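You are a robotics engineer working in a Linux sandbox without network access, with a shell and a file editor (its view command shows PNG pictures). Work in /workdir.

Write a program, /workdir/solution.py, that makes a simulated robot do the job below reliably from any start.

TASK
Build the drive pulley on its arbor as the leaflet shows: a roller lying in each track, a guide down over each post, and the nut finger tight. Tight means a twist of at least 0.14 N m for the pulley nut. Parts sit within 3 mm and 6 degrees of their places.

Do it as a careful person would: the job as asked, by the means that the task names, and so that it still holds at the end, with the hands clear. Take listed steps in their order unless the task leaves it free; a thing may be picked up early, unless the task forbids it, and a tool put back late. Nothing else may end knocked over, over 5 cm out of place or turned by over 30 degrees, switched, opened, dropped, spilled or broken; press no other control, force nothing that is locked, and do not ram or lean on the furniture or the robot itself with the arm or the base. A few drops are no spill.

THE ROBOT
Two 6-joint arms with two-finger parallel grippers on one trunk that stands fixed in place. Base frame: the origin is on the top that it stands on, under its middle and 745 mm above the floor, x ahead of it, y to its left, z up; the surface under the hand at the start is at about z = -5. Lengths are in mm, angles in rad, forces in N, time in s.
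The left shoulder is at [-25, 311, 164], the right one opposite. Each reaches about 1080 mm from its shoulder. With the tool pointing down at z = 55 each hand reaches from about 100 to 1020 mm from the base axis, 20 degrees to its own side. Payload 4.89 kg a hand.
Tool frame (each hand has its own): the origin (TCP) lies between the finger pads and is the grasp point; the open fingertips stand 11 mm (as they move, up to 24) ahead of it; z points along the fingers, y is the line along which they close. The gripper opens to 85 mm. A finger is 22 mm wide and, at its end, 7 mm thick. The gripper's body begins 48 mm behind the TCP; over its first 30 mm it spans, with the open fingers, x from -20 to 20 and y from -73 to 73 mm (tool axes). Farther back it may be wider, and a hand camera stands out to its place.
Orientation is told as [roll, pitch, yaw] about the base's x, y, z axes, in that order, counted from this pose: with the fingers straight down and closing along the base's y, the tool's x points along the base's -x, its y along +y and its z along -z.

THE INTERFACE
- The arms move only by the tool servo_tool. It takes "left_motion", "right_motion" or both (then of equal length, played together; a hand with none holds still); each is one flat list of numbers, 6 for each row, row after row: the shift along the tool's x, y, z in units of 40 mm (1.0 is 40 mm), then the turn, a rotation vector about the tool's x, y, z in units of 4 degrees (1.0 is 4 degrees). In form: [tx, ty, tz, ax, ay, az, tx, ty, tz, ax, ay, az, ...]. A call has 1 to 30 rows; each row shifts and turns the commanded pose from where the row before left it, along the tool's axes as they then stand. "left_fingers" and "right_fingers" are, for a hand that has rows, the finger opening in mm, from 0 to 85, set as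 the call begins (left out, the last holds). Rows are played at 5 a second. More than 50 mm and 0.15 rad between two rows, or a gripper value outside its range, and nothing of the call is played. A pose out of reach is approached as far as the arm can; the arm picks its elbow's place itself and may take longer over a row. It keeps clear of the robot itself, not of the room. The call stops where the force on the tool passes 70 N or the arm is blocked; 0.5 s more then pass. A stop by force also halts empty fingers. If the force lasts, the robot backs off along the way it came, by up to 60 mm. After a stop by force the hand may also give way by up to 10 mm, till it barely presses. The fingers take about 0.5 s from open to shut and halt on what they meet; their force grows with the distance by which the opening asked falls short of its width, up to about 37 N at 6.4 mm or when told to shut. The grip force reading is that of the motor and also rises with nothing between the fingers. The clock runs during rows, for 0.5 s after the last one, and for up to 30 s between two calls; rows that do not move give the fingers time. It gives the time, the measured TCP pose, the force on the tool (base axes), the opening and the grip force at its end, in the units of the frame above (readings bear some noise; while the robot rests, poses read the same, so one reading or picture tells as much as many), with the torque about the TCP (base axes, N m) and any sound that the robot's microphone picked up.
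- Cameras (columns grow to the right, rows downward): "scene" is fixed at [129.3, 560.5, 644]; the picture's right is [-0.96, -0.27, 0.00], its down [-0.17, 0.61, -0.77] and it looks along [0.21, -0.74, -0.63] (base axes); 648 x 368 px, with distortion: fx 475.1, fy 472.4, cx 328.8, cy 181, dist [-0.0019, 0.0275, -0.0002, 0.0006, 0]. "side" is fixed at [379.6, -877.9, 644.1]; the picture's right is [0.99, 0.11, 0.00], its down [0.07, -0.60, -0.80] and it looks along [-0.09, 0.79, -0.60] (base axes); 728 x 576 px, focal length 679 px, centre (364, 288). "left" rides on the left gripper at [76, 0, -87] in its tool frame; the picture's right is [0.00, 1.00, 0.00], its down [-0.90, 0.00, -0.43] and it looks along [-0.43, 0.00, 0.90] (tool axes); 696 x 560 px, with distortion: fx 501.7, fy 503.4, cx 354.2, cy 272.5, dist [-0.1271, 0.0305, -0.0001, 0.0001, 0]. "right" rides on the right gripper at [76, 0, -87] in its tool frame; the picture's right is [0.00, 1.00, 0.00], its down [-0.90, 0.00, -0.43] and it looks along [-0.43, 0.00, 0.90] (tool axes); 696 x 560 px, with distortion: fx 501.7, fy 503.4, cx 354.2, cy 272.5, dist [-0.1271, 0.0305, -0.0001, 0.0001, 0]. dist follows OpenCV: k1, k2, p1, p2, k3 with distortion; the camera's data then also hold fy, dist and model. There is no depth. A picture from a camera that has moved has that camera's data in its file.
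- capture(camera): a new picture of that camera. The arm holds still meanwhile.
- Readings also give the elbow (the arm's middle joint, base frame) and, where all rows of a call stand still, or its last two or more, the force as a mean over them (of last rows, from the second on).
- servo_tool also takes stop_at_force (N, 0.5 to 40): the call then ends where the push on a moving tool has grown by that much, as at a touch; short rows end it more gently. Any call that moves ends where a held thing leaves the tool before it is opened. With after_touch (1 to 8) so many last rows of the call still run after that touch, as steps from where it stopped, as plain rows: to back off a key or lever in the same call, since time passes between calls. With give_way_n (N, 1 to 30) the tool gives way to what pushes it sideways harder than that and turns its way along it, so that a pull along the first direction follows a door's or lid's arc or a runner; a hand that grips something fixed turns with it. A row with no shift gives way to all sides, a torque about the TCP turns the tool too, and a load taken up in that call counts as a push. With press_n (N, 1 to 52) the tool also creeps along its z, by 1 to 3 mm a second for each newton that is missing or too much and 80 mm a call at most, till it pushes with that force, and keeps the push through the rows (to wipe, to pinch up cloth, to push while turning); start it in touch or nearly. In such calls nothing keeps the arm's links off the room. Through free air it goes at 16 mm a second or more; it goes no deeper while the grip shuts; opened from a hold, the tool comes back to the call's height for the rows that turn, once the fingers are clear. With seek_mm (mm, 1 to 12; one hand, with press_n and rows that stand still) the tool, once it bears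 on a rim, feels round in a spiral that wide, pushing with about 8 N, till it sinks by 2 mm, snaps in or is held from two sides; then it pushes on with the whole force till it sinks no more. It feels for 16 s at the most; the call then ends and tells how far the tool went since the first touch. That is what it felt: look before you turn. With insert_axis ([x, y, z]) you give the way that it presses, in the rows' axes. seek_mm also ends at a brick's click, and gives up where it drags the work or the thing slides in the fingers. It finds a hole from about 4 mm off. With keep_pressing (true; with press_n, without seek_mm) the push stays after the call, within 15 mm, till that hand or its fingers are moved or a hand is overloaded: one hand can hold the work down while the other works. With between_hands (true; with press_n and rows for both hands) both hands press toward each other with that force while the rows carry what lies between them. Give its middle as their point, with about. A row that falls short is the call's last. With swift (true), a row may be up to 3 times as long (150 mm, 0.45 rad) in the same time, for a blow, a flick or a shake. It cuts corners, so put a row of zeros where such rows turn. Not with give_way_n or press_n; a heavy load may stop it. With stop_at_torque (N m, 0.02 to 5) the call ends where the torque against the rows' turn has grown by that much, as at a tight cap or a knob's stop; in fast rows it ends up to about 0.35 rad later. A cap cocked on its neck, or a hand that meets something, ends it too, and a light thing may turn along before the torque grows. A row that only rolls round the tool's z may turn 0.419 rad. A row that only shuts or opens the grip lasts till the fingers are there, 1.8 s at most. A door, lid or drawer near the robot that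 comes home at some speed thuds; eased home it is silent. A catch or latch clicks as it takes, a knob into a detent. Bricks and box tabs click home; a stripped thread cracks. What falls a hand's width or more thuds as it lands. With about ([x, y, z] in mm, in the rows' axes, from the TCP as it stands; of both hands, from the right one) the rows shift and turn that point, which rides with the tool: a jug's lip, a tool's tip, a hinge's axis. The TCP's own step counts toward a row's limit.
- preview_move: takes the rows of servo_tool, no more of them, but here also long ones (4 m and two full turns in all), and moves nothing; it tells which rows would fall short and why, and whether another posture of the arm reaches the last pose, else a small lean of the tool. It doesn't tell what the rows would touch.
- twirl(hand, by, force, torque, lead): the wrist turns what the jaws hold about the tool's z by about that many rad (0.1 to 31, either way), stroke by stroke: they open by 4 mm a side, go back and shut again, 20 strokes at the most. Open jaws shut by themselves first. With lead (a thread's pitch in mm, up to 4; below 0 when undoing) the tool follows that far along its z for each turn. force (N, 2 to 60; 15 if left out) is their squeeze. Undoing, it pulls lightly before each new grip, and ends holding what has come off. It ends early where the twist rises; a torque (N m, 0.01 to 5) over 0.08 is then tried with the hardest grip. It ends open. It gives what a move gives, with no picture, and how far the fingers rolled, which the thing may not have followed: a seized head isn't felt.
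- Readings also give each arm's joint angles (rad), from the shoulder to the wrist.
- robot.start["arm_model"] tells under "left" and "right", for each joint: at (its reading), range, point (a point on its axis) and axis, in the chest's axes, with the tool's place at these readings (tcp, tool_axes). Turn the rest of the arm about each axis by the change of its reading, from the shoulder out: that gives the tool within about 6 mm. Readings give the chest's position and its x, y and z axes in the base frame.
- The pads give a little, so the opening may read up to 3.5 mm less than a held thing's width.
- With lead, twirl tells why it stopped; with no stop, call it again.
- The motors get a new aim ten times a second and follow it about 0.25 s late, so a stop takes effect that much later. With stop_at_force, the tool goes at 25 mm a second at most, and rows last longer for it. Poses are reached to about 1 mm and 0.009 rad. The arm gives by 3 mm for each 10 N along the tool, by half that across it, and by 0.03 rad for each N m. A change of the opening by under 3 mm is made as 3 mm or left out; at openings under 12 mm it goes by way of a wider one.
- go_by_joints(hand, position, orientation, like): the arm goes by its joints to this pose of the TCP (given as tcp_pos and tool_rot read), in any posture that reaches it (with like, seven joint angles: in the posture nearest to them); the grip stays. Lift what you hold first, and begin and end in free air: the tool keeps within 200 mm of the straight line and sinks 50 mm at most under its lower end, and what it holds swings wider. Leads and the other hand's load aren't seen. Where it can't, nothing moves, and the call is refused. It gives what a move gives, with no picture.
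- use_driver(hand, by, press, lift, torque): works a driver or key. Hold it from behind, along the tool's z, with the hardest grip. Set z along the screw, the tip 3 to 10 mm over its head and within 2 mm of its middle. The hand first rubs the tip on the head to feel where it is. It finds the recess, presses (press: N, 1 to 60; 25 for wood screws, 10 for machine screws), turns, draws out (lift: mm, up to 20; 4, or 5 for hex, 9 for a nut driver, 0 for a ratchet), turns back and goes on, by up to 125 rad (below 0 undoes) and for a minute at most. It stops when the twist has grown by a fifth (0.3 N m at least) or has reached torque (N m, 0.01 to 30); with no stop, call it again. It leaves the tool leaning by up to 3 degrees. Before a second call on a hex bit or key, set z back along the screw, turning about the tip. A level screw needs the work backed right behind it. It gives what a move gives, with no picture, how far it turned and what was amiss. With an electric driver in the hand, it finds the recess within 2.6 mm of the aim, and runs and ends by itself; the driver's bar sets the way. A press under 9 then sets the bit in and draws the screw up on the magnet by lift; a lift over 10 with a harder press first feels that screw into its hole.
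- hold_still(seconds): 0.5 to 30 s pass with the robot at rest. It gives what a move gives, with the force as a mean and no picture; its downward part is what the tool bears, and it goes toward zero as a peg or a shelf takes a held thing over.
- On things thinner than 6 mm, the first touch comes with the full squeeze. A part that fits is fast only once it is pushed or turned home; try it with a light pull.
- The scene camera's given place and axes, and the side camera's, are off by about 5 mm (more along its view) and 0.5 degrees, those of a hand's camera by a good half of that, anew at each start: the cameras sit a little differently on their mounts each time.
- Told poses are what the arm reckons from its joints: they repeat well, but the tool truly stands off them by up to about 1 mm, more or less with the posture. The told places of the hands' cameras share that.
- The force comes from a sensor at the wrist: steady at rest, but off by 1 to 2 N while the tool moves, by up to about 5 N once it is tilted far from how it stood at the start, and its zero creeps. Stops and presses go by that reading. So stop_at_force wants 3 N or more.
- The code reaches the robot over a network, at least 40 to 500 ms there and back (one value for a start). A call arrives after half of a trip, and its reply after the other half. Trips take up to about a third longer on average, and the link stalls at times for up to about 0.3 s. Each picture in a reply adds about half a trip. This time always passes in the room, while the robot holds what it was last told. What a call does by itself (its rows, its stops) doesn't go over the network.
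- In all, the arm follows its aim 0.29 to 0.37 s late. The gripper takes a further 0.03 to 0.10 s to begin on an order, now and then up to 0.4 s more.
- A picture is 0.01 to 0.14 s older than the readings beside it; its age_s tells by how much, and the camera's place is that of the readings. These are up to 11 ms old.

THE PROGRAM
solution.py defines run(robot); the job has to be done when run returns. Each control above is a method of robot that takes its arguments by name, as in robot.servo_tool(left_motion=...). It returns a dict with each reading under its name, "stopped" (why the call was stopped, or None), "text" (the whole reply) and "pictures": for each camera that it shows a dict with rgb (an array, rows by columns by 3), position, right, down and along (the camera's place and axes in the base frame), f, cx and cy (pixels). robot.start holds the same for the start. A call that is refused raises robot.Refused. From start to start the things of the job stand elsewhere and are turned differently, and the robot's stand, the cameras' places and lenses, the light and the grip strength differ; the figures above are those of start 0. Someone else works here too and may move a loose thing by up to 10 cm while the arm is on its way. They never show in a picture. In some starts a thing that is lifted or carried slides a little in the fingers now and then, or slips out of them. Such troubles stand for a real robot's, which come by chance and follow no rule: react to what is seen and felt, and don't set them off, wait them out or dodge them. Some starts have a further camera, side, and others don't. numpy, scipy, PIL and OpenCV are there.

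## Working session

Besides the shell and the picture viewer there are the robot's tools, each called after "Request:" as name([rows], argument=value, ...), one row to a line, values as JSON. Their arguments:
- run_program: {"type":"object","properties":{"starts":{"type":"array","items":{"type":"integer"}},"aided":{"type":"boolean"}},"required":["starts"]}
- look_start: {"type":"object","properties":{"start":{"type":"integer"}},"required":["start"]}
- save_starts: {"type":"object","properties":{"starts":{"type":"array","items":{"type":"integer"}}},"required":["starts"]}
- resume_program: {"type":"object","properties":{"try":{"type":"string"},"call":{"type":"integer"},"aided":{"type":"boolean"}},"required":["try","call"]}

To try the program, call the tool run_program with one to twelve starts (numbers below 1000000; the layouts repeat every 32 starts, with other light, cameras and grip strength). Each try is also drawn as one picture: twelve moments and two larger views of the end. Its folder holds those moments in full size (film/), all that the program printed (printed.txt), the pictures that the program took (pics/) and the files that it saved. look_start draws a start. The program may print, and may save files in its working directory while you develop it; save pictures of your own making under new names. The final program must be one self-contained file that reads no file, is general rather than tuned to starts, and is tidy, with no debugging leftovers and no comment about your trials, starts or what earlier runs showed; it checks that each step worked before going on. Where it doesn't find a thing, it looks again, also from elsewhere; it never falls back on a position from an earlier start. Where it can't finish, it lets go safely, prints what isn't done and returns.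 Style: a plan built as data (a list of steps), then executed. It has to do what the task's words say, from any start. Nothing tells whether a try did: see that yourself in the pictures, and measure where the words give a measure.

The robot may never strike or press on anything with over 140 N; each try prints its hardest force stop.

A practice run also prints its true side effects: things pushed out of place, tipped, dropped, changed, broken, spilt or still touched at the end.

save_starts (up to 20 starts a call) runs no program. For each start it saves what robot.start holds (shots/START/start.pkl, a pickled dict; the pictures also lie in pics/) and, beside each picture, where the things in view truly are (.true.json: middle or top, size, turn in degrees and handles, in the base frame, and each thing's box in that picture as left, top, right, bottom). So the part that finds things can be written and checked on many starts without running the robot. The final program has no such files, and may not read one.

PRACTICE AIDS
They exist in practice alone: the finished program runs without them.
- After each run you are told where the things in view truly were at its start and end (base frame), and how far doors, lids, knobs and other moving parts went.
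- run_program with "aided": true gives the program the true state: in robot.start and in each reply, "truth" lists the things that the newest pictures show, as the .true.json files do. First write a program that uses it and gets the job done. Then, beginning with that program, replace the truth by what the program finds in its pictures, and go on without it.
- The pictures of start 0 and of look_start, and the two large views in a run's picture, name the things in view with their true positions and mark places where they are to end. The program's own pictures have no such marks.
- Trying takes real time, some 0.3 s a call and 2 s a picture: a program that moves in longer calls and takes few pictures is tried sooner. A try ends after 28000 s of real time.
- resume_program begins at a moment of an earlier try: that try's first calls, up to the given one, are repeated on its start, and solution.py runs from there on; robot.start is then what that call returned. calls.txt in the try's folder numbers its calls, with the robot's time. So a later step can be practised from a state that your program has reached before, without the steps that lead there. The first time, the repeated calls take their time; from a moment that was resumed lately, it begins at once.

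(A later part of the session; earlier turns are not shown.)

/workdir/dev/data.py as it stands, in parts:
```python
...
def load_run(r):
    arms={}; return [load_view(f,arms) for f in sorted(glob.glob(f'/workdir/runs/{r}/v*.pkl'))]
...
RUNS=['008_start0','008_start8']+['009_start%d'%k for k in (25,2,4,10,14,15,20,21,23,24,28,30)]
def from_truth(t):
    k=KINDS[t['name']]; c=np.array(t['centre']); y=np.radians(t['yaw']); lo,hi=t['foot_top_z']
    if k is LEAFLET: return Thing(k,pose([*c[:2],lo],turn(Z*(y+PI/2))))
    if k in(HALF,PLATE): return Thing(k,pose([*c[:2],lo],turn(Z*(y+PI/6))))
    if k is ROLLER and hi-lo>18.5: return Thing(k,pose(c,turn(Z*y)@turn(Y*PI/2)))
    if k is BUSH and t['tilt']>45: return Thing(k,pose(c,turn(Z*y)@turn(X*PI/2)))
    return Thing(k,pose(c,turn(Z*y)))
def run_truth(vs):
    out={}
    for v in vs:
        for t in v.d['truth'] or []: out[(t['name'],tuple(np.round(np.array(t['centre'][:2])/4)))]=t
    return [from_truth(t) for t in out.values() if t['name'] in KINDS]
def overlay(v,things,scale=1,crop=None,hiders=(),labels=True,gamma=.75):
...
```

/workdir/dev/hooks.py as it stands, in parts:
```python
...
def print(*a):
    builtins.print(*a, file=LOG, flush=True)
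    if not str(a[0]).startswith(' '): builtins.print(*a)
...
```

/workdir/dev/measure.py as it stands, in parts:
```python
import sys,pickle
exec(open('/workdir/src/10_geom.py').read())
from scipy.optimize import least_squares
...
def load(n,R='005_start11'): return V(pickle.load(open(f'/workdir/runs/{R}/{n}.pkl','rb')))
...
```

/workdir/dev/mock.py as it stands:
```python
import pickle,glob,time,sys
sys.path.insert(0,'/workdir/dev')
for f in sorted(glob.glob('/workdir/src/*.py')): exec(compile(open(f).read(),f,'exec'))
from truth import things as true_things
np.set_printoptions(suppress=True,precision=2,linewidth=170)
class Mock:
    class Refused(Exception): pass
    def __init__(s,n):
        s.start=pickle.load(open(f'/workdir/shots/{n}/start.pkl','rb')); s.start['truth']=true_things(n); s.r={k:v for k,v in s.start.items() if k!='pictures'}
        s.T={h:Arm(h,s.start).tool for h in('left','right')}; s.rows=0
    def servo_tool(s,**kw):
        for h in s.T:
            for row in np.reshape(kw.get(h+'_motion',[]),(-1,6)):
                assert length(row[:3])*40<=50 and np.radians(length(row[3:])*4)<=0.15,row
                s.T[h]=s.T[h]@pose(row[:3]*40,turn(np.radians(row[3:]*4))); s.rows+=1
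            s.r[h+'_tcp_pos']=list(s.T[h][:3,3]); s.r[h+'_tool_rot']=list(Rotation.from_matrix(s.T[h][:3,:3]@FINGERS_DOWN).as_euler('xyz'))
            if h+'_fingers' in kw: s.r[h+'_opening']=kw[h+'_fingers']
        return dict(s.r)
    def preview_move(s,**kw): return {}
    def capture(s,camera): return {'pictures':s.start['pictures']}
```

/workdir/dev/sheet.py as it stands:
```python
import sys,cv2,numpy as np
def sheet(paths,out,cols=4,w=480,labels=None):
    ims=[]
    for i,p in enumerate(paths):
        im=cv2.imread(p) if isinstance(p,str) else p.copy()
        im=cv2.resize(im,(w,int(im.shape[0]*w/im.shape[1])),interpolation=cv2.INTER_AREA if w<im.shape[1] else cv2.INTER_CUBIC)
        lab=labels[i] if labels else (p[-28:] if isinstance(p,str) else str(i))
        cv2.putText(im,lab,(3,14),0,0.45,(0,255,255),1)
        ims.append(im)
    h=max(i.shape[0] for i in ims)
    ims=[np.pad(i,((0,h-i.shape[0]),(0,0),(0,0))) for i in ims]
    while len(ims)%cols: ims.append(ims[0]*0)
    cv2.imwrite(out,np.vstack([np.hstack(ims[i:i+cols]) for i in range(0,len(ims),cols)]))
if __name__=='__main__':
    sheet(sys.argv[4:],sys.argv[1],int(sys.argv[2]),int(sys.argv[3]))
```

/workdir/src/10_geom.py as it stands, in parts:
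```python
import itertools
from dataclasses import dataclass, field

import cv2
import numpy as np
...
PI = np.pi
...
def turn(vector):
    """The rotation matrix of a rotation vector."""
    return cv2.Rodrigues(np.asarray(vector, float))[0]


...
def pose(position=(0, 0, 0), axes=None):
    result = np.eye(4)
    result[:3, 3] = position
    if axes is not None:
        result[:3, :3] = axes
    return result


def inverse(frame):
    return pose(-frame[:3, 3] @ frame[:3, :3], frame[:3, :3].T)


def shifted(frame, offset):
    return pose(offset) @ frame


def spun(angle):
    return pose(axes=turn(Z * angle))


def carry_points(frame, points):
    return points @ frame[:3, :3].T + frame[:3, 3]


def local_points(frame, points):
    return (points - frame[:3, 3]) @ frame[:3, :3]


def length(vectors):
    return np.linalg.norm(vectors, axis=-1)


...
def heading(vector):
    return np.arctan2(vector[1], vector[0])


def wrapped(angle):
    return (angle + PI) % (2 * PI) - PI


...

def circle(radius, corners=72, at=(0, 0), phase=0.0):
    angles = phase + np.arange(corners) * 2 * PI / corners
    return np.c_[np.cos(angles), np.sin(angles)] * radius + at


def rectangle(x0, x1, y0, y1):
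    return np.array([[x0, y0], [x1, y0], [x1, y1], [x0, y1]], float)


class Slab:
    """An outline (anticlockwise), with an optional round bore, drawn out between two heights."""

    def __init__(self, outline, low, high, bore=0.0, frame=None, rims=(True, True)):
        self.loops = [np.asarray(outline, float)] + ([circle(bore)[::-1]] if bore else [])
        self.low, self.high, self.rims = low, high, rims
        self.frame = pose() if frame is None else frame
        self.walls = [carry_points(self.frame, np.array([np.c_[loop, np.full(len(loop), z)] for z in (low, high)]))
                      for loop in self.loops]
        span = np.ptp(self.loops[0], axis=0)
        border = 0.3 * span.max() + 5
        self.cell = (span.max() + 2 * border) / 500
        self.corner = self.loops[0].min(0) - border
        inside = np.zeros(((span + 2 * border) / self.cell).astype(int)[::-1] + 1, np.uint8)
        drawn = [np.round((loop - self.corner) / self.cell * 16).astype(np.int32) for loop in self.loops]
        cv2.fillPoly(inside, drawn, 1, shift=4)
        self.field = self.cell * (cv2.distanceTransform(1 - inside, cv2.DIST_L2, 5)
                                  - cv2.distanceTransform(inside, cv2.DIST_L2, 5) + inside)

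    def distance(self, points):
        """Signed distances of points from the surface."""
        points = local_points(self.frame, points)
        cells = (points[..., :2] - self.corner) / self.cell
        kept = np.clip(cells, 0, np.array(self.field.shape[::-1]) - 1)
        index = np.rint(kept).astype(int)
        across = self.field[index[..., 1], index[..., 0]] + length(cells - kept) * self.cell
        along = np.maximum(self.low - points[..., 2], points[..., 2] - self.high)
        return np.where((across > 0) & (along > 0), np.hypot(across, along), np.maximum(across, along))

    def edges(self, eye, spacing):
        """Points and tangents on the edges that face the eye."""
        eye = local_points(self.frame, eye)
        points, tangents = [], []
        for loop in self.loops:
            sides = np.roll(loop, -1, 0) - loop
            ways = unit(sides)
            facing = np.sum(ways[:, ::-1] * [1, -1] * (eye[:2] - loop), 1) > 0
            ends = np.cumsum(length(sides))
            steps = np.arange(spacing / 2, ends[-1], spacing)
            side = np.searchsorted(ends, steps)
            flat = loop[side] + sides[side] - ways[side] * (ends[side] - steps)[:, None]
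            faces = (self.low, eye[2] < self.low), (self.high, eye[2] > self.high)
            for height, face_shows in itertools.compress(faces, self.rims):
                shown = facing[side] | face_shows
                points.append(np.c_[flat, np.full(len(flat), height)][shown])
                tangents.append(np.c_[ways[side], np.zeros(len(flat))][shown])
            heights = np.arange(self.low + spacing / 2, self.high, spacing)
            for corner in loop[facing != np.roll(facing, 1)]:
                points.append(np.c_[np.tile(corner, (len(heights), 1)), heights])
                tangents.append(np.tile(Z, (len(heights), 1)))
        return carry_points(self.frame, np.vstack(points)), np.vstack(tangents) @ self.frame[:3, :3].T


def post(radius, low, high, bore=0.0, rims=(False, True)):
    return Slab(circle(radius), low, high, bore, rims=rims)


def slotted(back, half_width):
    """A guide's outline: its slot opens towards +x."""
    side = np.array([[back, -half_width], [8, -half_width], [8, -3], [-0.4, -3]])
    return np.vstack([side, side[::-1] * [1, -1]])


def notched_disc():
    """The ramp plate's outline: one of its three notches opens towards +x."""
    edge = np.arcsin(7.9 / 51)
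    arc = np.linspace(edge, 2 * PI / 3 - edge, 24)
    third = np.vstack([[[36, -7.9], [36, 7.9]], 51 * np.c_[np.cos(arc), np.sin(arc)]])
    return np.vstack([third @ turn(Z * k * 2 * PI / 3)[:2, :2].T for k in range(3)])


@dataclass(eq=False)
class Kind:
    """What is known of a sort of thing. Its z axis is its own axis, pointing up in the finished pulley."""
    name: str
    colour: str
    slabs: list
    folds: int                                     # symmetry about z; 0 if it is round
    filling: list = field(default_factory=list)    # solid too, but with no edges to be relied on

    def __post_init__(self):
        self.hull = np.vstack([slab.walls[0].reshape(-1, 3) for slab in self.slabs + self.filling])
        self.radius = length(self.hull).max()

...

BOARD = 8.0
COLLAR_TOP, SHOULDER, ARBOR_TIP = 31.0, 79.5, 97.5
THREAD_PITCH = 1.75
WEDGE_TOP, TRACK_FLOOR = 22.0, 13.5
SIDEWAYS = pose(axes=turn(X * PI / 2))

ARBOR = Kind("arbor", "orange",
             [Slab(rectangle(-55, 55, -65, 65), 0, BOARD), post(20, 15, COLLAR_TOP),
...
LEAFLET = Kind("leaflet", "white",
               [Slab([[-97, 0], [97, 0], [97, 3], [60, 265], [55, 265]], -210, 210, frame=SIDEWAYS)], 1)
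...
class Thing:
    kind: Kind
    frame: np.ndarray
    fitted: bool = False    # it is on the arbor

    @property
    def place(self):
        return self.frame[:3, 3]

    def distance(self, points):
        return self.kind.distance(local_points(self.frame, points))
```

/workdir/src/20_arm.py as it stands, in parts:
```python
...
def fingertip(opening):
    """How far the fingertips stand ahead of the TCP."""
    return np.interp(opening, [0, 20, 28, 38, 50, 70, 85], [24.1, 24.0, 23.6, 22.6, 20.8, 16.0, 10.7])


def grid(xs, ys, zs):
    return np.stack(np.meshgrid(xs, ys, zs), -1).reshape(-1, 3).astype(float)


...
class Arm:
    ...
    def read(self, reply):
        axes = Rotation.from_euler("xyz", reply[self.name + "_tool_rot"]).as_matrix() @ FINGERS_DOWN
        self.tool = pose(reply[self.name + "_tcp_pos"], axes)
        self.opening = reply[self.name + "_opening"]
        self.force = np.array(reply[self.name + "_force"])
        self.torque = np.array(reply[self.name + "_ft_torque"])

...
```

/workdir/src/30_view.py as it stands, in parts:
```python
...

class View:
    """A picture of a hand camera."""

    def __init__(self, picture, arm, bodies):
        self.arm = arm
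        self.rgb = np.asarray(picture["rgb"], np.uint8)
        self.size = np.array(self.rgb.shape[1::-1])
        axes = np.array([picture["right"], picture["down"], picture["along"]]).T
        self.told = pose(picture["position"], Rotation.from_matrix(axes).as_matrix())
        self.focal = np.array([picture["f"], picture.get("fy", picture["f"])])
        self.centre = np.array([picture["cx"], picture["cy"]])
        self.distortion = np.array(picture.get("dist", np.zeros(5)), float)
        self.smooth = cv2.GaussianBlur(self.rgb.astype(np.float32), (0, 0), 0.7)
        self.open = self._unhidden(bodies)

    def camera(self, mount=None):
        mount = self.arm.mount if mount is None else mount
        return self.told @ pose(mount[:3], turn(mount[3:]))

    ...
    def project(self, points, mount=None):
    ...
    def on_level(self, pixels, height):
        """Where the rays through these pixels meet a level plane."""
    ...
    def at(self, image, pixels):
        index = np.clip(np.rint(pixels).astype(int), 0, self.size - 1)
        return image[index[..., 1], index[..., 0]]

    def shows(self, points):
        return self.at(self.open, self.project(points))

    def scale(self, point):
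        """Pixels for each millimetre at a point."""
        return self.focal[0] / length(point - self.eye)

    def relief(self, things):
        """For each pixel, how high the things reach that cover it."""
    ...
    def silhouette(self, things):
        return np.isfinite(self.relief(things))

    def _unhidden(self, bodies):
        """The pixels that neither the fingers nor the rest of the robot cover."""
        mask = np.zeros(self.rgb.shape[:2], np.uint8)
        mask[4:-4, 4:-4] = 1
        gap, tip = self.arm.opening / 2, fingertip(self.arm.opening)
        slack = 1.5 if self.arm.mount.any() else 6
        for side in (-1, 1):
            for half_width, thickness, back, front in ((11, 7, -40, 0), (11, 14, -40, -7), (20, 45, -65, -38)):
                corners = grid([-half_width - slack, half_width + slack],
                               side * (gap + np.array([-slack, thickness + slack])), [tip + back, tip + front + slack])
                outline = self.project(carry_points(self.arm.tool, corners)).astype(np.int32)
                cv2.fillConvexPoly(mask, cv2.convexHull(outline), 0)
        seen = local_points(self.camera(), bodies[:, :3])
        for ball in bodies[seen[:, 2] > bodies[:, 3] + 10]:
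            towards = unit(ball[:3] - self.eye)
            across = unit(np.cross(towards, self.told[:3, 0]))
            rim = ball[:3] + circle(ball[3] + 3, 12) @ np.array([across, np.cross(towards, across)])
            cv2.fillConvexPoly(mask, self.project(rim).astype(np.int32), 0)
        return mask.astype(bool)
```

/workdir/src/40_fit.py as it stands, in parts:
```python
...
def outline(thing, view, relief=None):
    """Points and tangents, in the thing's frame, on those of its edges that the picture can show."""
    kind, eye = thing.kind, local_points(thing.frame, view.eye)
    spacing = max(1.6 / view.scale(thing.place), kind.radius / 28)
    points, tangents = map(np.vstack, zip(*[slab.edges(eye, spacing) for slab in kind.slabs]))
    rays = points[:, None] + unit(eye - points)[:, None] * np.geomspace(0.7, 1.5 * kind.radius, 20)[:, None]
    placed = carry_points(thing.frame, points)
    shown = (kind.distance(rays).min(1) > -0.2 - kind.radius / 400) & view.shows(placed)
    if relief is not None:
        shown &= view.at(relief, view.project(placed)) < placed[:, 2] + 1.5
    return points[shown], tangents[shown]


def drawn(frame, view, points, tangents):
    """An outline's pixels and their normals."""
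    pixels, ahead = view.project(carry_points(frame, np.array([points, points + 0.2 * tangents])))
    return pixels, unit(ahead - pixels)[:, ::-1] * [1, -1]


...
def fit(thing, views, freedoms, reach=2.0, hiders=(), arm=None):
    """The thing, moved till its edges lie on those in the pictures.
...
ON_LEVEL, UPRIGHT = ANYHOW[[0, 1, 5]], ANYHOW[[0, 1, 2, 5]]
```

```bash
cd /workdir && cat > dev/t.py <<'E'
from data import *
def lg(c): c=np.array(c,float)+1; return np.array([np.log(c[0]/c[1]),np.log(c[2]/c[1]),np.log(c[1])])
rows={}
for r in RUNS:
    vs=load_run(r); T=run_truth(vs)
    for v in vs:
        m=v.open&(v.smooth[...,0]<0.85*v.smooth[...,1]); mat=lg(np.median(v.smooth[m],0))
        mask=np.zeros((560,696),np.uint8); tool=v.d['tool']
        for side in(-1,1):
            o=v.project(carry_points(tool,grid([-8,8],side*np.array([45,52]),[-30,0]))).astype(np.int32); cv2.fillConvexPoly(mask,cv2.convexHull(o),1)
        w=lg(v.smooth[mask>0].mean(0)); w[2]=mat[2]
        rows.setdefault('mat',[]).append(mat-w)
        for t in T:
            if t.kind is LEAFLET:
                m=v.silhouette([t])&v.open
                if m.sum()<9000: continue
            elif v.shows(carry_points(t.frame,t.kind.hull)).all():
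                f=fit(t,[v],ON_LEVEL,7); m=cv2.erode(v.silhouette([f]).astype(np.uint8),np.ones((3,3)))>0
            else: continue
            rows.setdefault(t.kind.name,[]).append(lg(np.median(v.smooth[m],0))-w)
for k,a in rows.items(): print(k,len(a),*['[%.2f %.2f %.2f]'%tuple(x) for x in np.percentile(a,[2,50,98],axis=0).T])
E
time python dev/t.py
```

```text
mat 96 [-0.49 -0.36 -0.27] [-0.07 0.11 0.20] [0.00 0.00 0.00]
black spacer ring 51 [-0.02 0.01 0.05] [-0.03 0.04 0.07] [-1.06 -0.51 -0.05]
steel bush 52 [-0.26 -0.02 0.42] [-0.10 0.04 0.11] [-0.70 -0.27 0.39]
ramp plate 28 [0.06 0.12 0.21] [-0.83 -0.50 -0.34] [-0.11 0.38 0.82]
pulley washer 52 [-0.07 -0.01 0.19] [-0.15 0.06 0.13] [-0.11 0.37 0.85]
roller weight 293 [0.22 1.38 1.86] [-0.67 0.16 0.68] [-1.55 -0.93 -0.27]
nylon guide 113 [-0.13 -0.01 0.08] [-0.07 -0.02 0.13] [-0.15 0.76 0.96]
pulley nut 43 [-0.28 -0.07 -0.01] [-0.01 0.07 0.14] [-1.39 -0.58 -0.03]
leaflet 47 [-0.02 0.03 0.10] [-0.19 -0.02 0.06] [0.08 0.44 0.77]
ring board 25 [0.10 0.18 0.23] [-0.37 -0.28 -0.21] [-0.05 0.18 0.33]
pulley half 21 [-0.02 -0.01 0.03] [0.01 0.04 0.10] [0.10 0.36 0.59]
roller board 19 [0.14 0.21 0.26] [-0.34 -0.27 -0.21] [-0.12 0.10 0.31]
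real	0m10.580s
user	0m9.956s
sys	0m0.192s
```

```bash
cd /workdir && cat >> dev/data.py <<'E'
def load_old(n,R='005_start11'):
    d=pickle.load(open(f'/workdir/runs/{R}/{n}.pkl','rb')); return d
E
cat > dev/t.py <<'E'
from data import *
d=load_old('half0'); print({k:(v if k not in('rgb','truth') else 0) for k,v in d.items()})
ims=[]
for n in 'half0 half3 half5 plate1 guide0 guide2 guide4 nut0 ring0 ring2 bush0 arbor1'.split():
    ims.append(load_old(n)['rgb'][60:480,140:560,::-1].copy())
sheet(ims,'/workdir/view/a.png',4,440)
print(np.load('dev/mL.npy').round(4),np.load('dev/mL2.npy'),np.load('dev/mR.npy'))
E
time python dev/t.py
```

```text
{'position': array([307. , 239. ,  50.5]), 'right': array([0., 1., 0.]), 'down': array([ 0.2 , -0.  ,  0.98]), 'along': array([ 0.98,  0.  , -0.2 ]), 'f': 501.7, 'cx': 354.2, 'cy': 272.5, 'fy': 503.4, 'dist': array([-0.13,  0.03, -0.  ,  0.  ,  0.  ]), 'model': 'radial', 'age_s': 0.108, 'rgb': 0, 'truth': 0, 'reading': {'stopped': None, 'text': "clock: 9.9\nleft_tcp_pos: [423.0, 238.1, 58.2]\nleft_tool_rot: [0.005, -0.922, -0.005]\nleft_force: [-0.7, 0.4, -2.6]\nleft_mean force: [-0.56, 0.34, -2.42]\nleft_ft_torque: [-0.05, -0.36, -0.04]\nleft_opening: 85.0\nleft_finger_force: 0.0\nleft_joint angles: [0.251, 0.649, 0.0, 2.773, 4.327, 1.772, 0.152]\nleft_elbow: [307.0, 349.0, 503.0]\nright_tcp_pos: [380.3, -520.1, 330.2]\nright_tool_rot: [0.0, 0.0, 0.0]\nright_force: [0.5, 0.1, -0.2]\nright_mean force: [0.52, 0.17, -0.2]\nright_ft_torque: [0.02, 0.07, -0.01]\nright_opening: 85.0\nright_finger_force: 0.0\nright_joint angles: [-0.714, -0.447, 0.0, 1.953, 1.506, 1.571, -0.714]\nright_elbow: [-74.2, -295.1, 547.1]\nleft joints allow a turn about the tool's z of: [3.142, -2.793]\nchest position: [-0.1, 0.1, 163.8]\nchest axes: [[1.0, 0.0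, 0.0], [0.0, 1.0, 0.0], [0.0, 0.0, 1.0]]", 'clock': 9.9, 'left_tcp_pos': [423.0, 238.1, 58.2], 'left_tool_rot': [0.005, -0.922, -0.005], 'left_force': [-0.7, 0.4, -2.6], 'left_mean force': [-0.56, 0.34, -2.42], 'left_ft_torque': [-0.05, -0.36, -0.04], 'left_opening': 85.0, 'left_finger_force': 0.0, 'left_joint angles': [0.251, 0.649, 0.0, 2.773, 4.327, 1.772, 0.152], 'left_elbow': [307.0, 349.0, 503.0], 'right_tcp_pos': [380.3, -520.1, 330.2], 'right_tool_rot': [0.0, 0.0, 0.0], 'right_force': [0.5, 0.1, -0.2], 'right_mean force': [0.52, 0.17, -0.2], 'right_ft_torque': [0.02, 0.07, -0.01], 'right_opening': 85.0, 'right_finger_force': 0.0, 'right_joint angles': [-0.714, -0.447, 0.0, 1.953, 1.506, 1.571, -0.714], 'right_elbow': [-74.2, -295.1, 547.1], "left joints allow a turn about the tool's z of": [3.142, -2.793], 'chest position': [-0.1, 0.1, 163.8], 'chest axes': [[1.0, 0.0, 0.0], [0.0, 1.0, 0.0], [0.0, 0.0, 1.0]]}}
[-1.65  2.36  6.49 -0.01  0.   -0.    0.    0.    0.  ] [-1.61  2.18  6.12 -0.01  0.   -0.    0.    0.    0.  ] [-0.27 -2.3  10.54  0.01  0.    0.02  0.    0.    0.  ]
real	0m0.451s
user	0m0.582s
sys	0m0.072s
```

View /workdir/view/a.png

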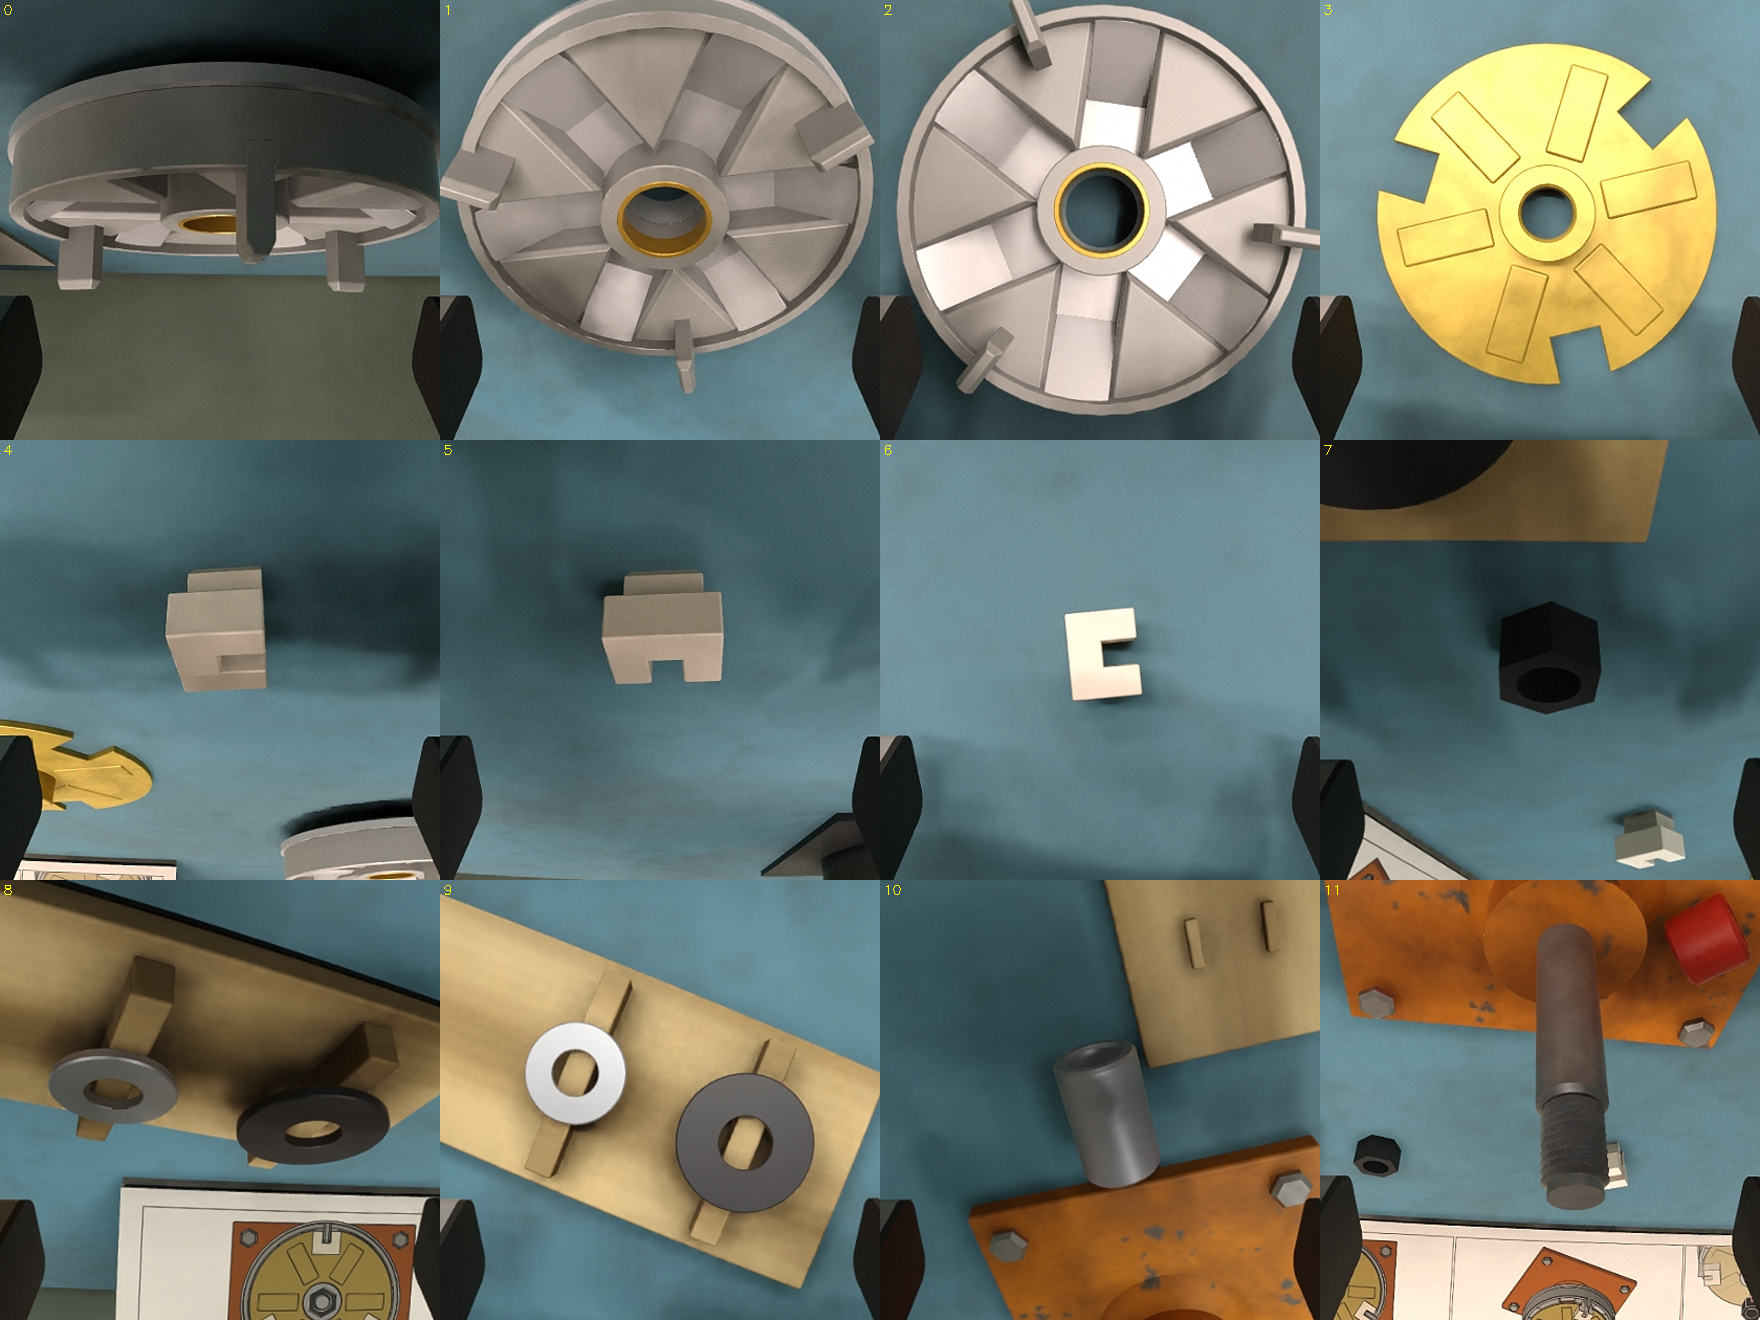

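```bash
cd /workdir && python - <<'E'
s=open('src/10_geom.py').read()
a=s.index('class Slab:'); b=s.index('        border = 0.3')
s=s[:a]+'''class Slab:
    """An outline (anticlockwise), repeated round z or with a round bore, drawn out between two heights."""

    def __init__(self, outline, low, high, bore=0.0, copies=1, frame=None, rims=(True, True)):
        outlines = [np.asarray(outline, float) @ spun(k * 2 * PI / copies)[:2, :2].T for k in range(copies)]
        self.loops = outlines + ([circle(bore)[::-1]] if bore else [])
        self.low, self.high, self.rims = low, high, rims
        self.frame = pose() if frame is None else frame
        self.walls = [carry_points(self.frame, np.array([np.c_[loop, np.full(len(loop), z)] for z in (low, high)]))
                      for loop in self.loops]
        self.hull = np.hstack(self.walls[:copies]).reshape(-1, 3)
        span = np.ptp(np.vstack(outlines), axis=0)
'''+s[b:]
s=s.replace("self.corner = self.loops[0].min(0) - border","self.corner = np.vstack(outlines).min(0) - border")
s=s.replace("np.vstack([slab.walls[0].reshape(-1, 3) for slab in","np.vstack([slab.hull for slab in")
s=s.replace("def circle(radius, corners=72,","def circle(radius, corners=48,")
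s=s.replace("import itertools\nfrom dataclasses import dataclass, field\n","import itertools\nfrom dataclasses import dataclass, field\nfrom functools import cached_property\n")
a=s.index('@dataclass(eq=False)\nclass Kind'); b=s.index('    def __post_init__')
s=s[:a]+'''@dataclass(eq=False)
class Kind:
    """What is known of a sort of thing. Its z axis is its own axis, pointing up in the finished pulley."""
    name: str
    colour: str
    slabs: list
    folds: int                                     # symmetry about z; 0 if it is round
    filling: list = field(default_factory=list)    # solid too, but with no edges to be relied on
    topples: tuple = ()                            # the turns that lay it on another side

'''+s[b:]
a=s.index('ARBOR = Kind'); b=s.index('@dataclass(eq=False)\nclass Thing')
s=s[:a]+'''TOP_ONLY, ON_SIDE = (False, True), (Y * PI / 2,)

ARBOR = Kind("arbor", "orange",
             [Slab(rectangle(-55, 55, -65, 65), 0, BOARD), post(20, 15, COLLAR_TOP),
              post(7, COLLAR_TOP, SHOULDER, rims=(False, False)), post(5, 95, ARBOR_TIP)], 2,
             [post(25, BOARD, 11), post(22, 11, 15), post(5.5, SHOULDER, 95)]
             + [Slab(circle(5.8, 12, (45, y)), BOARD, 12, copies=2) for y in (-55, 55)])
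LEAFLET = Kind("leaflet", "light",
               [Slab([[-97, 0], [97, 0], [97, 3], [60, 265], [55, 265]], -210, 210, frame=SIDEWAYS)], 1)
ROLLER_BOARD = Kind("roller board", "wood", [Slab(rectangle(-55, 55, -90, 90), 0, BOARD)], 2,
                    [Slab(rectangle(-40, 40, -67, 67), BOARD, 10)])
RING_BOARD = Kind("ring board", "wood", [Slab(rectangle(-35, 35, -95, 95), 0, BOARD)], 2)
RAIL = Kind("rail", "wood", [Slab(rectangle(-30, 30, -4, 4), BOARD, RAIL_TOP)], 2)
SPACER = Kind("black spacer ring", "dark", [Slab(circle(19), -1.5, 1.5, 7.5)], 0)
BUSH = Kind("steel bush", "grey", [Slab(circle(11), -17.2, 17.2, 7.5)], 0, topples=ON_SIDE)
HALF = Kind("pulley half", "light",
            [Slab(circle(57), 0, 4.4, 11.4), post(56.3, 4.4, 24, 53.1), post(17.5, TRACK_FLOOR, 27.2, 11.4),
             Slab([[18.4, 0], [47, -16.5], [49.5, -8], [50, 0], [49.5, 8], [47, 16.5]], TRACK_FLOOR, WEDGE_TOP,
                  copies=6, rims=TOP_ONLY),
             Slab(rectangle(42.3, 55.9, -2.45, 2.45), 24, 41.5, copies=3, rims=TOP_ONLY)], 3,
            [post(53.5, 4.4, TRACK_FLOOR, 11.4)])
ROLLER = Kind("roller weight", "red", [Slab(circle(10), -8.5, 8.5)], 0, topples=ON_SIDE)
PLATE = Kind("ramp plate", "brass", [Slab(notched_disc(), 0, 2.5, 7.4), post(13.3, 2.5, 12.3, 7.4)], 3)
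GUIDE = Kind("nylon guide", "white",
             [Slab(slotted(-8, 10), 0.2, 8.5), Slab(slotted(-4.6, 7.2), -7, 0.2, rims=(True, False))], 1,
             [Slab(slotted(-3.6, 6.2), -8.5, -7)], (X * PI / 2, -X * PI / 2, Y * PI / 2, -Y * PI / 2, X * PI))
WASHER = Kind("pulley washer", "grey", [Slab(circle(14), -1.25, 1.25, 6.5)], 0)
NUT = Kind("pulley nut", "dark", [Slab(circle(10.97, 6, phase=PI / 6), -6, 6, 6.2)], 6, topples=ON_SIDE)


'''+s[b:]
s=s.replace("BOARD = 8.0\n","BOARD, RAIL_TOP = 8.0, 18.0\n").replace("SIDEWAYS = pose(axes=turn(X * PI / 2))\n\n","SIDEWAYS = pose(axes=turn(X * PI / 2))\n")
s=s.replace("    fitted: bool = False    # it is on the arbor\n","    score: float = 0.0      # how well it matched its picture\n    fitted: bool = False    # it is on the arbor\n")
open('src/10_geom.py','w').write(s)

s=open('src/30_view.py').read()
s=s.replace('''class View:
    """A picture of a hand camera."""
''','''def ramp(values, none, full):
    return np.clip((values - none) / (full - none), 0, 1)


def blurred(image, sigma):
    return cv2.GaussianBlur(image, (0, 0), sigma)


class View:
    """A picture of a hand camera."""
''')
s=s.replace("        self.arm = arm\n","        self.arm, self.tool, self.opening = arm, arm.tool, arm.opening\n")
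s=s.replace("cv2.GaussianBlur(self.rgb.astype(np.float32), (0, 0), 0.7)","blurred(self.rgb.astype(np.float32), 0.7)")
s=s.replace("        self.open = self._unhidden(bodies)\n","        self.open = self._unhidden(bodies)\n        self._fields = {}\n")
a=s.index('    def _unhidden'); b=s.index('        seen = local_points(self.camera(), bodies')
s=s[:a]+'''    @cached_property
    def colours(self):
        """How well each pixel goes with each colour. The fingers, being black and grey, give the white balance."""
        white = self.smooth[self._fingers([(8, 2.5, 9.5, -30, -8)])].mean(0) * [1, 1, 1.04]
        logs = np.log(blurred(self.smooth, 0.8) * np.float32(white.mean() / white) + 4)
        warm, blue = logs[..., 0] - logs[..., 1], logs[..., 2] - logs[..., 1]
        light = logs[..., 1] - np.median(logs[self.open, 1])
        mat = ramp(warm, -0.11, -0.21)
        grey = (1 - mat) * ramp(blue, -0.24, -0.13) * ramp(warm, 0.26, 0.13)
        return {"mat": mat, "grey": grey, "dark": grey * ramp(light, 0.5, -0.3), "light": grey * ramp(light, -0.9, -0.2),
                "white": grey * ramp(light, -0.5, 0.7), "red": ramp(warm + np.minimum(blue, 0), 0.3, 0.55),
                "orange": ramp(warm, 0.3, 0.42) * ramp(blue + 0.5 * warm, -0.05, -0.2),
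                "brass": ramp(blue + 2 * np.maximum(warm, 0.05), -0.05, -0.18) * (1 - mat),
                "wood": ramp(blue, -0.13, -0.22) * ramp(warm, 0.45, 0.33) * ramp(blue + 2 * warm, -0.22, -0.08)}

    def edge_field(self, level):
        """Each pixel's edge as a doubled direction, of length 1 if it is clear, in the picture halved so often."""
        if level not in self._fields:
            tones = np.sqrt(self.smooth + 6)
            for _ in range(level):
                tones = cv2.pyrDown(tones)
            across, down = cv2.Scharr(tones, -1, 1, 0), cv2.Scharr(tones, -1, 0, 1)
            energy, shown = np.sum(across ** 2 + down ** 2, -1), self.open[::2 ** level, ::2 ** level]
            doubled = np.stack([np.sum(across ** 2 - down ** 2, -1), np.sum(2 * across * down, -1)], -1)
            self._fields[level] = doubled * (shown / (energy + 10 * np.percentile(energy[shown], 35) + 12))[..., None]
        return self._fields[level]

    def edge_agreement(self, pixels, normals, level):
        """How well the picture's edges go with outlines, from -1 to 1."""
        doubled = np.c_[normals[:, 0] ** 2 - normals[:, 1] ** 2, 2 * normals[:, 0] * normals[:, 1]]
        seen = cv2.remap(np.float32(self.edge_field(level)), np.float32(pixels / 2 ** level), None, cv2.INTER_LINEAR)
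        return seen.reshape(len(pixels), -1) @ doubled.ravel() / len(normals)

    def _fingers(self, boxes):
        """The pixels covered by boxes on both fingers: half width, from and to outwards, from and to the tip."""
        mask = np.zeros(self.rgb.shape[:2], np.uint8)
        for side, (half_width, inner, outer, back, front) in itertools.product((-1, 1), boxes):
            corners = grid([-half_width, half_width], side * (self.opening / 2 + np.array([inner, outer])),
                           fingertip(self.opening) + np.array([back, front]))
            cv2.fillConvexPoly(mask, cv2.convexHull(self.project(carry_points(self.tool, corners)).astype(np.int32)), 1)
        return mask > 0

    def _unhidden(self, bodies):
        """The pixels that neither the fingers nor the rest of the robot cover."""
        slack = np.array([1, -1, 1, 0, 1]) * (1.2 if self.arm.mount.any() else 6)
        fingers = self._fingers(np.array([(11, 0, 7, -40, 0), (11, 0, 14, -40, -7), (20, 0, 45, -65, -38)]) + slack)
        mask = np.pad(np.uint8(~fingers)[4:-4, 4:-4], 4)
'''+s[b:]
s=s.replace("circle(ball[3] + 3, 12)","circle(ball[3] * 1.08, 12)")
open('src/30_view.py','w').write(s)

s=open('src/40_fit.py').read()
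s=s.replace("""    shown = (kind.distance(rays).min(1) > -0.2 - kind.radius / 400) & view.shows(placed)
    if relief is not None:
        shown &= view.at(relief, view.project(placed)) < placed[:, 2] + 1.5
""","""    shown = kind.distance(rays).min(1) > -0.2 - kind.radius / 400
    if relief is not None:
        shown &= view.shows(placed) & (view.at(relief, view.project(placed)) < placed[:, 2] + 1.5)
""")
open('src/40_fit.py','w').write(s)
E
cat > src/45_find.py <<'E'


# ---------------------------------------------------------------- recognising things

def level_for(view, place, detail):
    """How often the picture is to be halved for a pixel to span about `detail` millimetres."""
    return max(0, round(np.log2(view.scale(place) * detail)))


def match(thing, view, relief):
    """How well the picture bears a thing out, from 0 to 1, and the share of its outline that is in sight."""
    points, tangents = outline(thing, view, relief)
    covered = view.silhouette([thing]) & view.open & (relief < thing.top)
    if len(points) < 12 or not covered.any():
        return 0.0, 0.0
    pixels, normals = drawn(thing.frame, view, points, tangents)
    edges = view.edge_agreement(pixels[None], normals, level_for(view, thing.place, 0.35 + thing.kind.radius / 250))[0]
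    colour = view.colours[thing.kind.colour][covered].mean()
    return float(edges * ramp(colour, 0, 0.55)), len(points) / len(outline(thing, view)[0])


def resting_frames(kind, place, step):
    """The ways in which a thing can rest on a level at a place, `step` millimetres apart at its rim."""
    frames = []
    for topple in (0 * Z, *kind.topples):
        folds = 2 if topple.any() and kind.folds != 1 else kind.folds
        count = int(np.ceil(2 * PI * kind.radius / folds / step)) if folds else 1
        lift = -(kind.hull @ turn(topple)[2]).min()
        frames += [pose(place + Z * lift, turn(Z * 2 * PI * k / count / max(folds, 1)) @ turn(topple))
                   for k in range(count)]
    return frames


def search(kind, frames, span, view, hiders):
    """The best match of a kind in a picture, within `span` millimetres of one of the frames, or None."""
    place = frames[0][:3, 3]
    level = level_for(view, place, 0.45 + kind.radius / 45)
    step = 1.3 * 2 ** level / view.scale(place)
    steps = np.arange(-span, span + step, step)
    shifts = grid(steps, steps, [0])
    guesses = []
    for frame in frames:
        points, tangents = outline(Thing(kind, frame), view)
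        pixels, normals = drawn(frame, view, points, tangents)
        slopes = view.project(carry_points(frame, points) + np.array([[X], [Y]])) - pixels
        agreement = view.edge_agreement(pixels + np.tensordot(shifts[:, :2], slopes, 1), normals, level)
        guesses.append(Thing(kind, shifted(frame, shifts[agreement.argmax()]), agreement.max()))
    guesses.sort(key=lambda guess: -guess.score)
    tried, found = [], []
    near = [thing for thing in hiders if length(thing.place - place) < thing.kind.radius + kind.radius + span + 10]
    for guess in guesses:
        if len(tried) == 4 or guess.score < max(0.3, 0.78 * guesses[0].score):
            break
        if any(np.linalg.norm((guess.frame - frame)[:3, :3]) * kind.radius < 5 * step for frame in tried):
            continue
        tried.append(guess.frame)
        thing = fit(guess, [view], ROUGHLY_LEVEL, 2 * step, near)
        thing.score, in_sight = match(thing, view, view.relief(near))
        thing.score *= ramp(in_sight, 0.1, 0.7)
        found.append(thing)
    return max(found, key=lambda thing: thing.score, default=None)


def spots(view, colour, size, height, allowed):
    """The places on a level where the picture shows a patch of a colour, of about that radius."""
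    radius = size * view.scale(view.on_level(view.centre, height))
    shrink = max(1, int(radius / 5))
    patches = cv2.resize(np.float32(view.colours[colour] * allowed), None, None, 1 / shrink, 1 / shrink, cv2.INTER_AREA)
    standing_out = blurred(patches, 0.6 * radius / shrink) - blurred(patches, 1.5 * radius / shrink)
    peaks = (standing_out == ndimage.maximum_filter(standing_out, int(1.6 * radius / shrink))) & (standing_out > 0.11)
    rows, columns = np.nonzero(peaks)
    order = np.argsort(-standing_out[peaks])[:16]
    pixels = (np.c_[columns, rows][order] + 0.5) * shrink - 0.5
    return view.on_level(pixels, height) if len(pixels) else []


def recognise(kinds, view, table, hiders):
    """The things of these kinds that a picture shows, the surest first."""
    allowed = view.open & (view.relief(hiders) < table + 11)
    found = []
    for kind in kinds:
        size = 0.9 * np.sqrt(np.prod(np.sort(np.ptp(kind.hull, axis=0))[1:])) / 2
        support = table + (RAIL_TOP - 4 if kind in (SPACER, WASHER) else 0)
        for spot in spots(view, kind.colour, size, table + 13, allowed):
            frames = resting_frames(kind, np.r_[spot[:2], support], 2.6 + kind.radius / 25)
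            found.append(search(kind, frames, 4 + 0.45 * kind.radius, view, hiders))
    kept = []
    for thing in sorted(filter(None, found), key=lambda thing: -thing.score):
        if thing.score > 0.3 and not any(thing.overlaps(other) for other in kept):
            kept.append(thing)
    return kept
E
python - <<'E'
s=open('/workdir/src/40_fit.py').read()
s+="ROUGHLY_LEVEL = UPRIGHT * [1, 1, 0.15, 1, 1, 1]\n"
open('/workdir/src/40_fit.py','w').write(s)
s=open('/workdir/src/10_geom.py').read()
s=s.replace("""    def distance(self, points):
        return self.kind.distance(local_points(self.frame, points))
""","""    @property
    def top(self):
        return carry_points(self.frame, self.kind.hull)[:, 2].max()

    @property
    def foot(self):
        return carry_points(self.frame, self.kind.hull)[:, 2].min()

    def distance(self, points):
        return self.kind.distance(local_points(self.frame, points))

    def overlaps(self, other):
        \"\"\"Whether the two take up much the same patch of the table.\"\"\"
        patches = [cv2.convexHull(np.float32(carry_points(thing.frame, thing.kind.hull)[:, :2]))
                   for thing in (self, other)]
        return cv2.intersectConvexConvex(*patches)[0] > 0.3 * min(map(cv2.contourArea, patches))
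""")
open('/workdir/src/10_geom.py','w').write(s)
s=open('/workdir/dev/data.py').read()
s=s.replace("    if k is LEAFLET: return","    if k in(LEAFLET,RING_BOARD,ROLLER_BOARD): return")
open('/workdir/dev/data.py','w').write(s)
E
cat > dev/t.py <<'E'
from data import *
ims=[]
for r in RUNS:
    vs=load_run(r); T=run_truth(vs); tz=[t for t in T if t.kind is LEAFLET][0].place[2]; t0=time.time()
    f=recognise([ARBOR],vs[0],-5,[]); t1=time.time()
    a=f[0]; arm=vs[0].arm
    for reach in(6,3,1): a=fit(a,[v for v in vs if v.arm is arm],UPRIGHT,reach,arm=arm)
    lf=[t for t in T if t.kind is LEAFLET][0]
    if a.frame[0,0]<0: a.frame=a.frame@spun(PI)
    rel=lambda t:(lambda F:np.r_[F[:2,3],np.degrees(wrapped(2*heading(F[:,0]))/2)].round())(inverse(a.frame)@t.frame)
    print(r,['%.2f'%t.score for t in f],a.place.round(1),tz,arm.mount*[1,1,1,57,57,57],'%.1f %.1f'%(t1-t0,time.time()-t1),rel(lf),*[rel(t) for t in T if t.kind in(RING_BOARD,ROLLER_BOARD)])
    ims.append(overlay(vs[0],[a],crop=(a.place,100,400),labels=False))
sheet(ims[:8],'/workdir/view/a.png',4,400)
E
time python dev/t.py
```

```text
008_start0 ['0.90'] [ 280.2 -119.8   -4.2] -5.0 [ 1.49 -1.55 -1.18  0.07  0.03  0.11] 1.2 0.5 [311. -75. -13.] [ -62. -178.   -4.] [ 106. -188.   -8.]
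008_start8 ['0.50'] [245.1 -62.   -6.8] -7.0 [ 2.62 -0.77  0.07  0.11 -0.    0.33] 2.1 0.7 [283. -87.   1.] [ -52. -174.   -0.]
009_start25 ['0.87'] [ 370.5 -175.    -1.6] -3.0 [-0.68  0.04  0.24 -0.49 -0.08  0.17] 1.9 0.5 [311.   5.   2.]
009_start2 ['0.95'] [367.3 -56.9  -0.9] -1.0 [ 0.99 -0.86 -1.67 -0.21  0.31 -0.19] 1.7 0.3 [331.  38.   5.] [  66. -191.    1.] [ -65. -190.   -0.]
009_start4 ['0.91'] [384.2 -55.2  -2.4] -8.0 [ 1.8  -0.02  0.18 -0.3   0.05  0.36] 1.7 0.8 [333. -45.   8.] [  60. -173.    1.] [ -88. -215.   -9.]
009_start10 ['0.89'] [ 387.  -133.4   -3.9] -3.0 [ 2.79 -0.91  0.31 -0.25 -0.21 -0.21] 1.3 0.4 [314. -82.  -4.] [  55. -196.   -0.] [ -65. -191.   -0.]
009_start14 ['0.94'] [347.   -1.9  -7.5] -7.0 [ 0.15  2.27  0.52  0.21  0.19 -0.21] 1.0 0.4 [327.  77.   3.] [  52. -193.   -0.] [ -67. -188.   -0.]Traceback (most recent call last):
  File "/workdir/dev/t.py", line 5, in <module>
    f=recognise([ARBOR],vs[0],-5,[]); t1=time.time()
  File "/workdir/src/45_find.py", line 86, in recognise
    found.append(search(kind, frames, 4 + 0.45 * kind.radius, view, hiders))
                 ~~~~~~^^^^^^^^^^^^^^^^^^^^^^^^^^^^^^^^^^^^^^^^^^^^^^^^^^^^
  File "/workdir/src/45_find.py", line 43, in search
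    points, tangents = outline(Thing(kind, frame), view)
                       ~~~~~~~^^^^^^^^^^^^^^^^^^^^^^^^^^
  File "/workdir/src/40_fit.py", line 9, in outline
    points, tangents = map(np.vstack, zip(*[slab.edges(eye, spacing) for slab in kind.slabs]))
                                            ~~~~~~~~~~^^^^^^^^^^^^^^
  File "/workdir/src/10_geom.py", line 133, in edges
    return carry_points(self.frame, np.vstack(points)), np.vstack(tangents) @ self.frame[:3, :3].T
                                    ~~~~~~~~~^^^^^^^^
    return _nx.concatenate(arrs, 0, dtype=dtype, casting=casting)
           ~~~~~~~~~~~~~~~^^^^^^^^^^^^^^^^^^^^^^^^^^^^^^^^^^^^^^^
ValueError: need at least one array to concatenate

real	0m16.951s
user	0m16.088s
sys	0m0.332s
```

```bash
cd /workdir && sed -i 's/        points, tangents = \[\], \[\]/        points, tangents = [np.zeros((0, 3))], [np.zeros((0, 3))]/' src/10_geom.py && time python dev/t.py | tail -7
```

```text
009_start15 ['0.96'] [283.8 -61.   -7.2] -9.0 [-1.24  1.58 -1.17  0.13  0.26 -0.08] 0.4 0.4 [329.  71.  11.] [  82. -212.  -20.] [ -91. -212.    7.]
009_start20 ['0.90'] [ 305.4 -214.3   -3. ] -2.0 [ 3.37  2.24  0.47 -0.01 -0.24 -0.24] 1.0 0.4 [ 268. -104.    4.] [ -69. -215.    2.] [  55. -196.   -0.]
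009_start21 ['0.91'] [ 328.9 -125.7   -4. ] -6.0 [-0.96  0.67 -1.83  0.01 -0.16 -0.2 ] 0.8 0.3 [322.  30.  -2.] [  74. -223.    7.] [ -66. -191.   -0.]
009_start23 ['0.74'] [311.2 -55.1  -3.1] -3.0 [0.46 0.75 1.71 0.55 0.23 0.11] 0.9 0.6 [300.  23.  -5.] [  55. -195.   -0.] [ -66. -190.   -0.]
009_start24 ['0.90'] [ 403.8 -127.2   -9.6] -6.0 [ 1.6   1.52  0.13  0.04 -0.3   0.24] 0.4 0.4 [303.  49.   0.] [  40. -207.    0.] [-105. -176.   11.]
009_start28 ['0.75'] [293.8 -24.4 -11.7] -9.0 [ 2.32  1.33 -2.18  0.01  0.05  0.24] 1.3 0.4 [320. -35.  -0.] [  55. -196.   -0.] [ -66. -191.   -0.]
009_start30 ['0.71'] [ 286.1 -201.5    3.1] -3.0 [ 6.25 -1.13  2.55  0.29  0.11  0.3 ] 1.0 0.3 [ 286. -125.    7.] [ -60. -190.    0.] [  53. -189.    0.]
real	0m19.783s
user	0m24.548s
sys	0m0.349s
```

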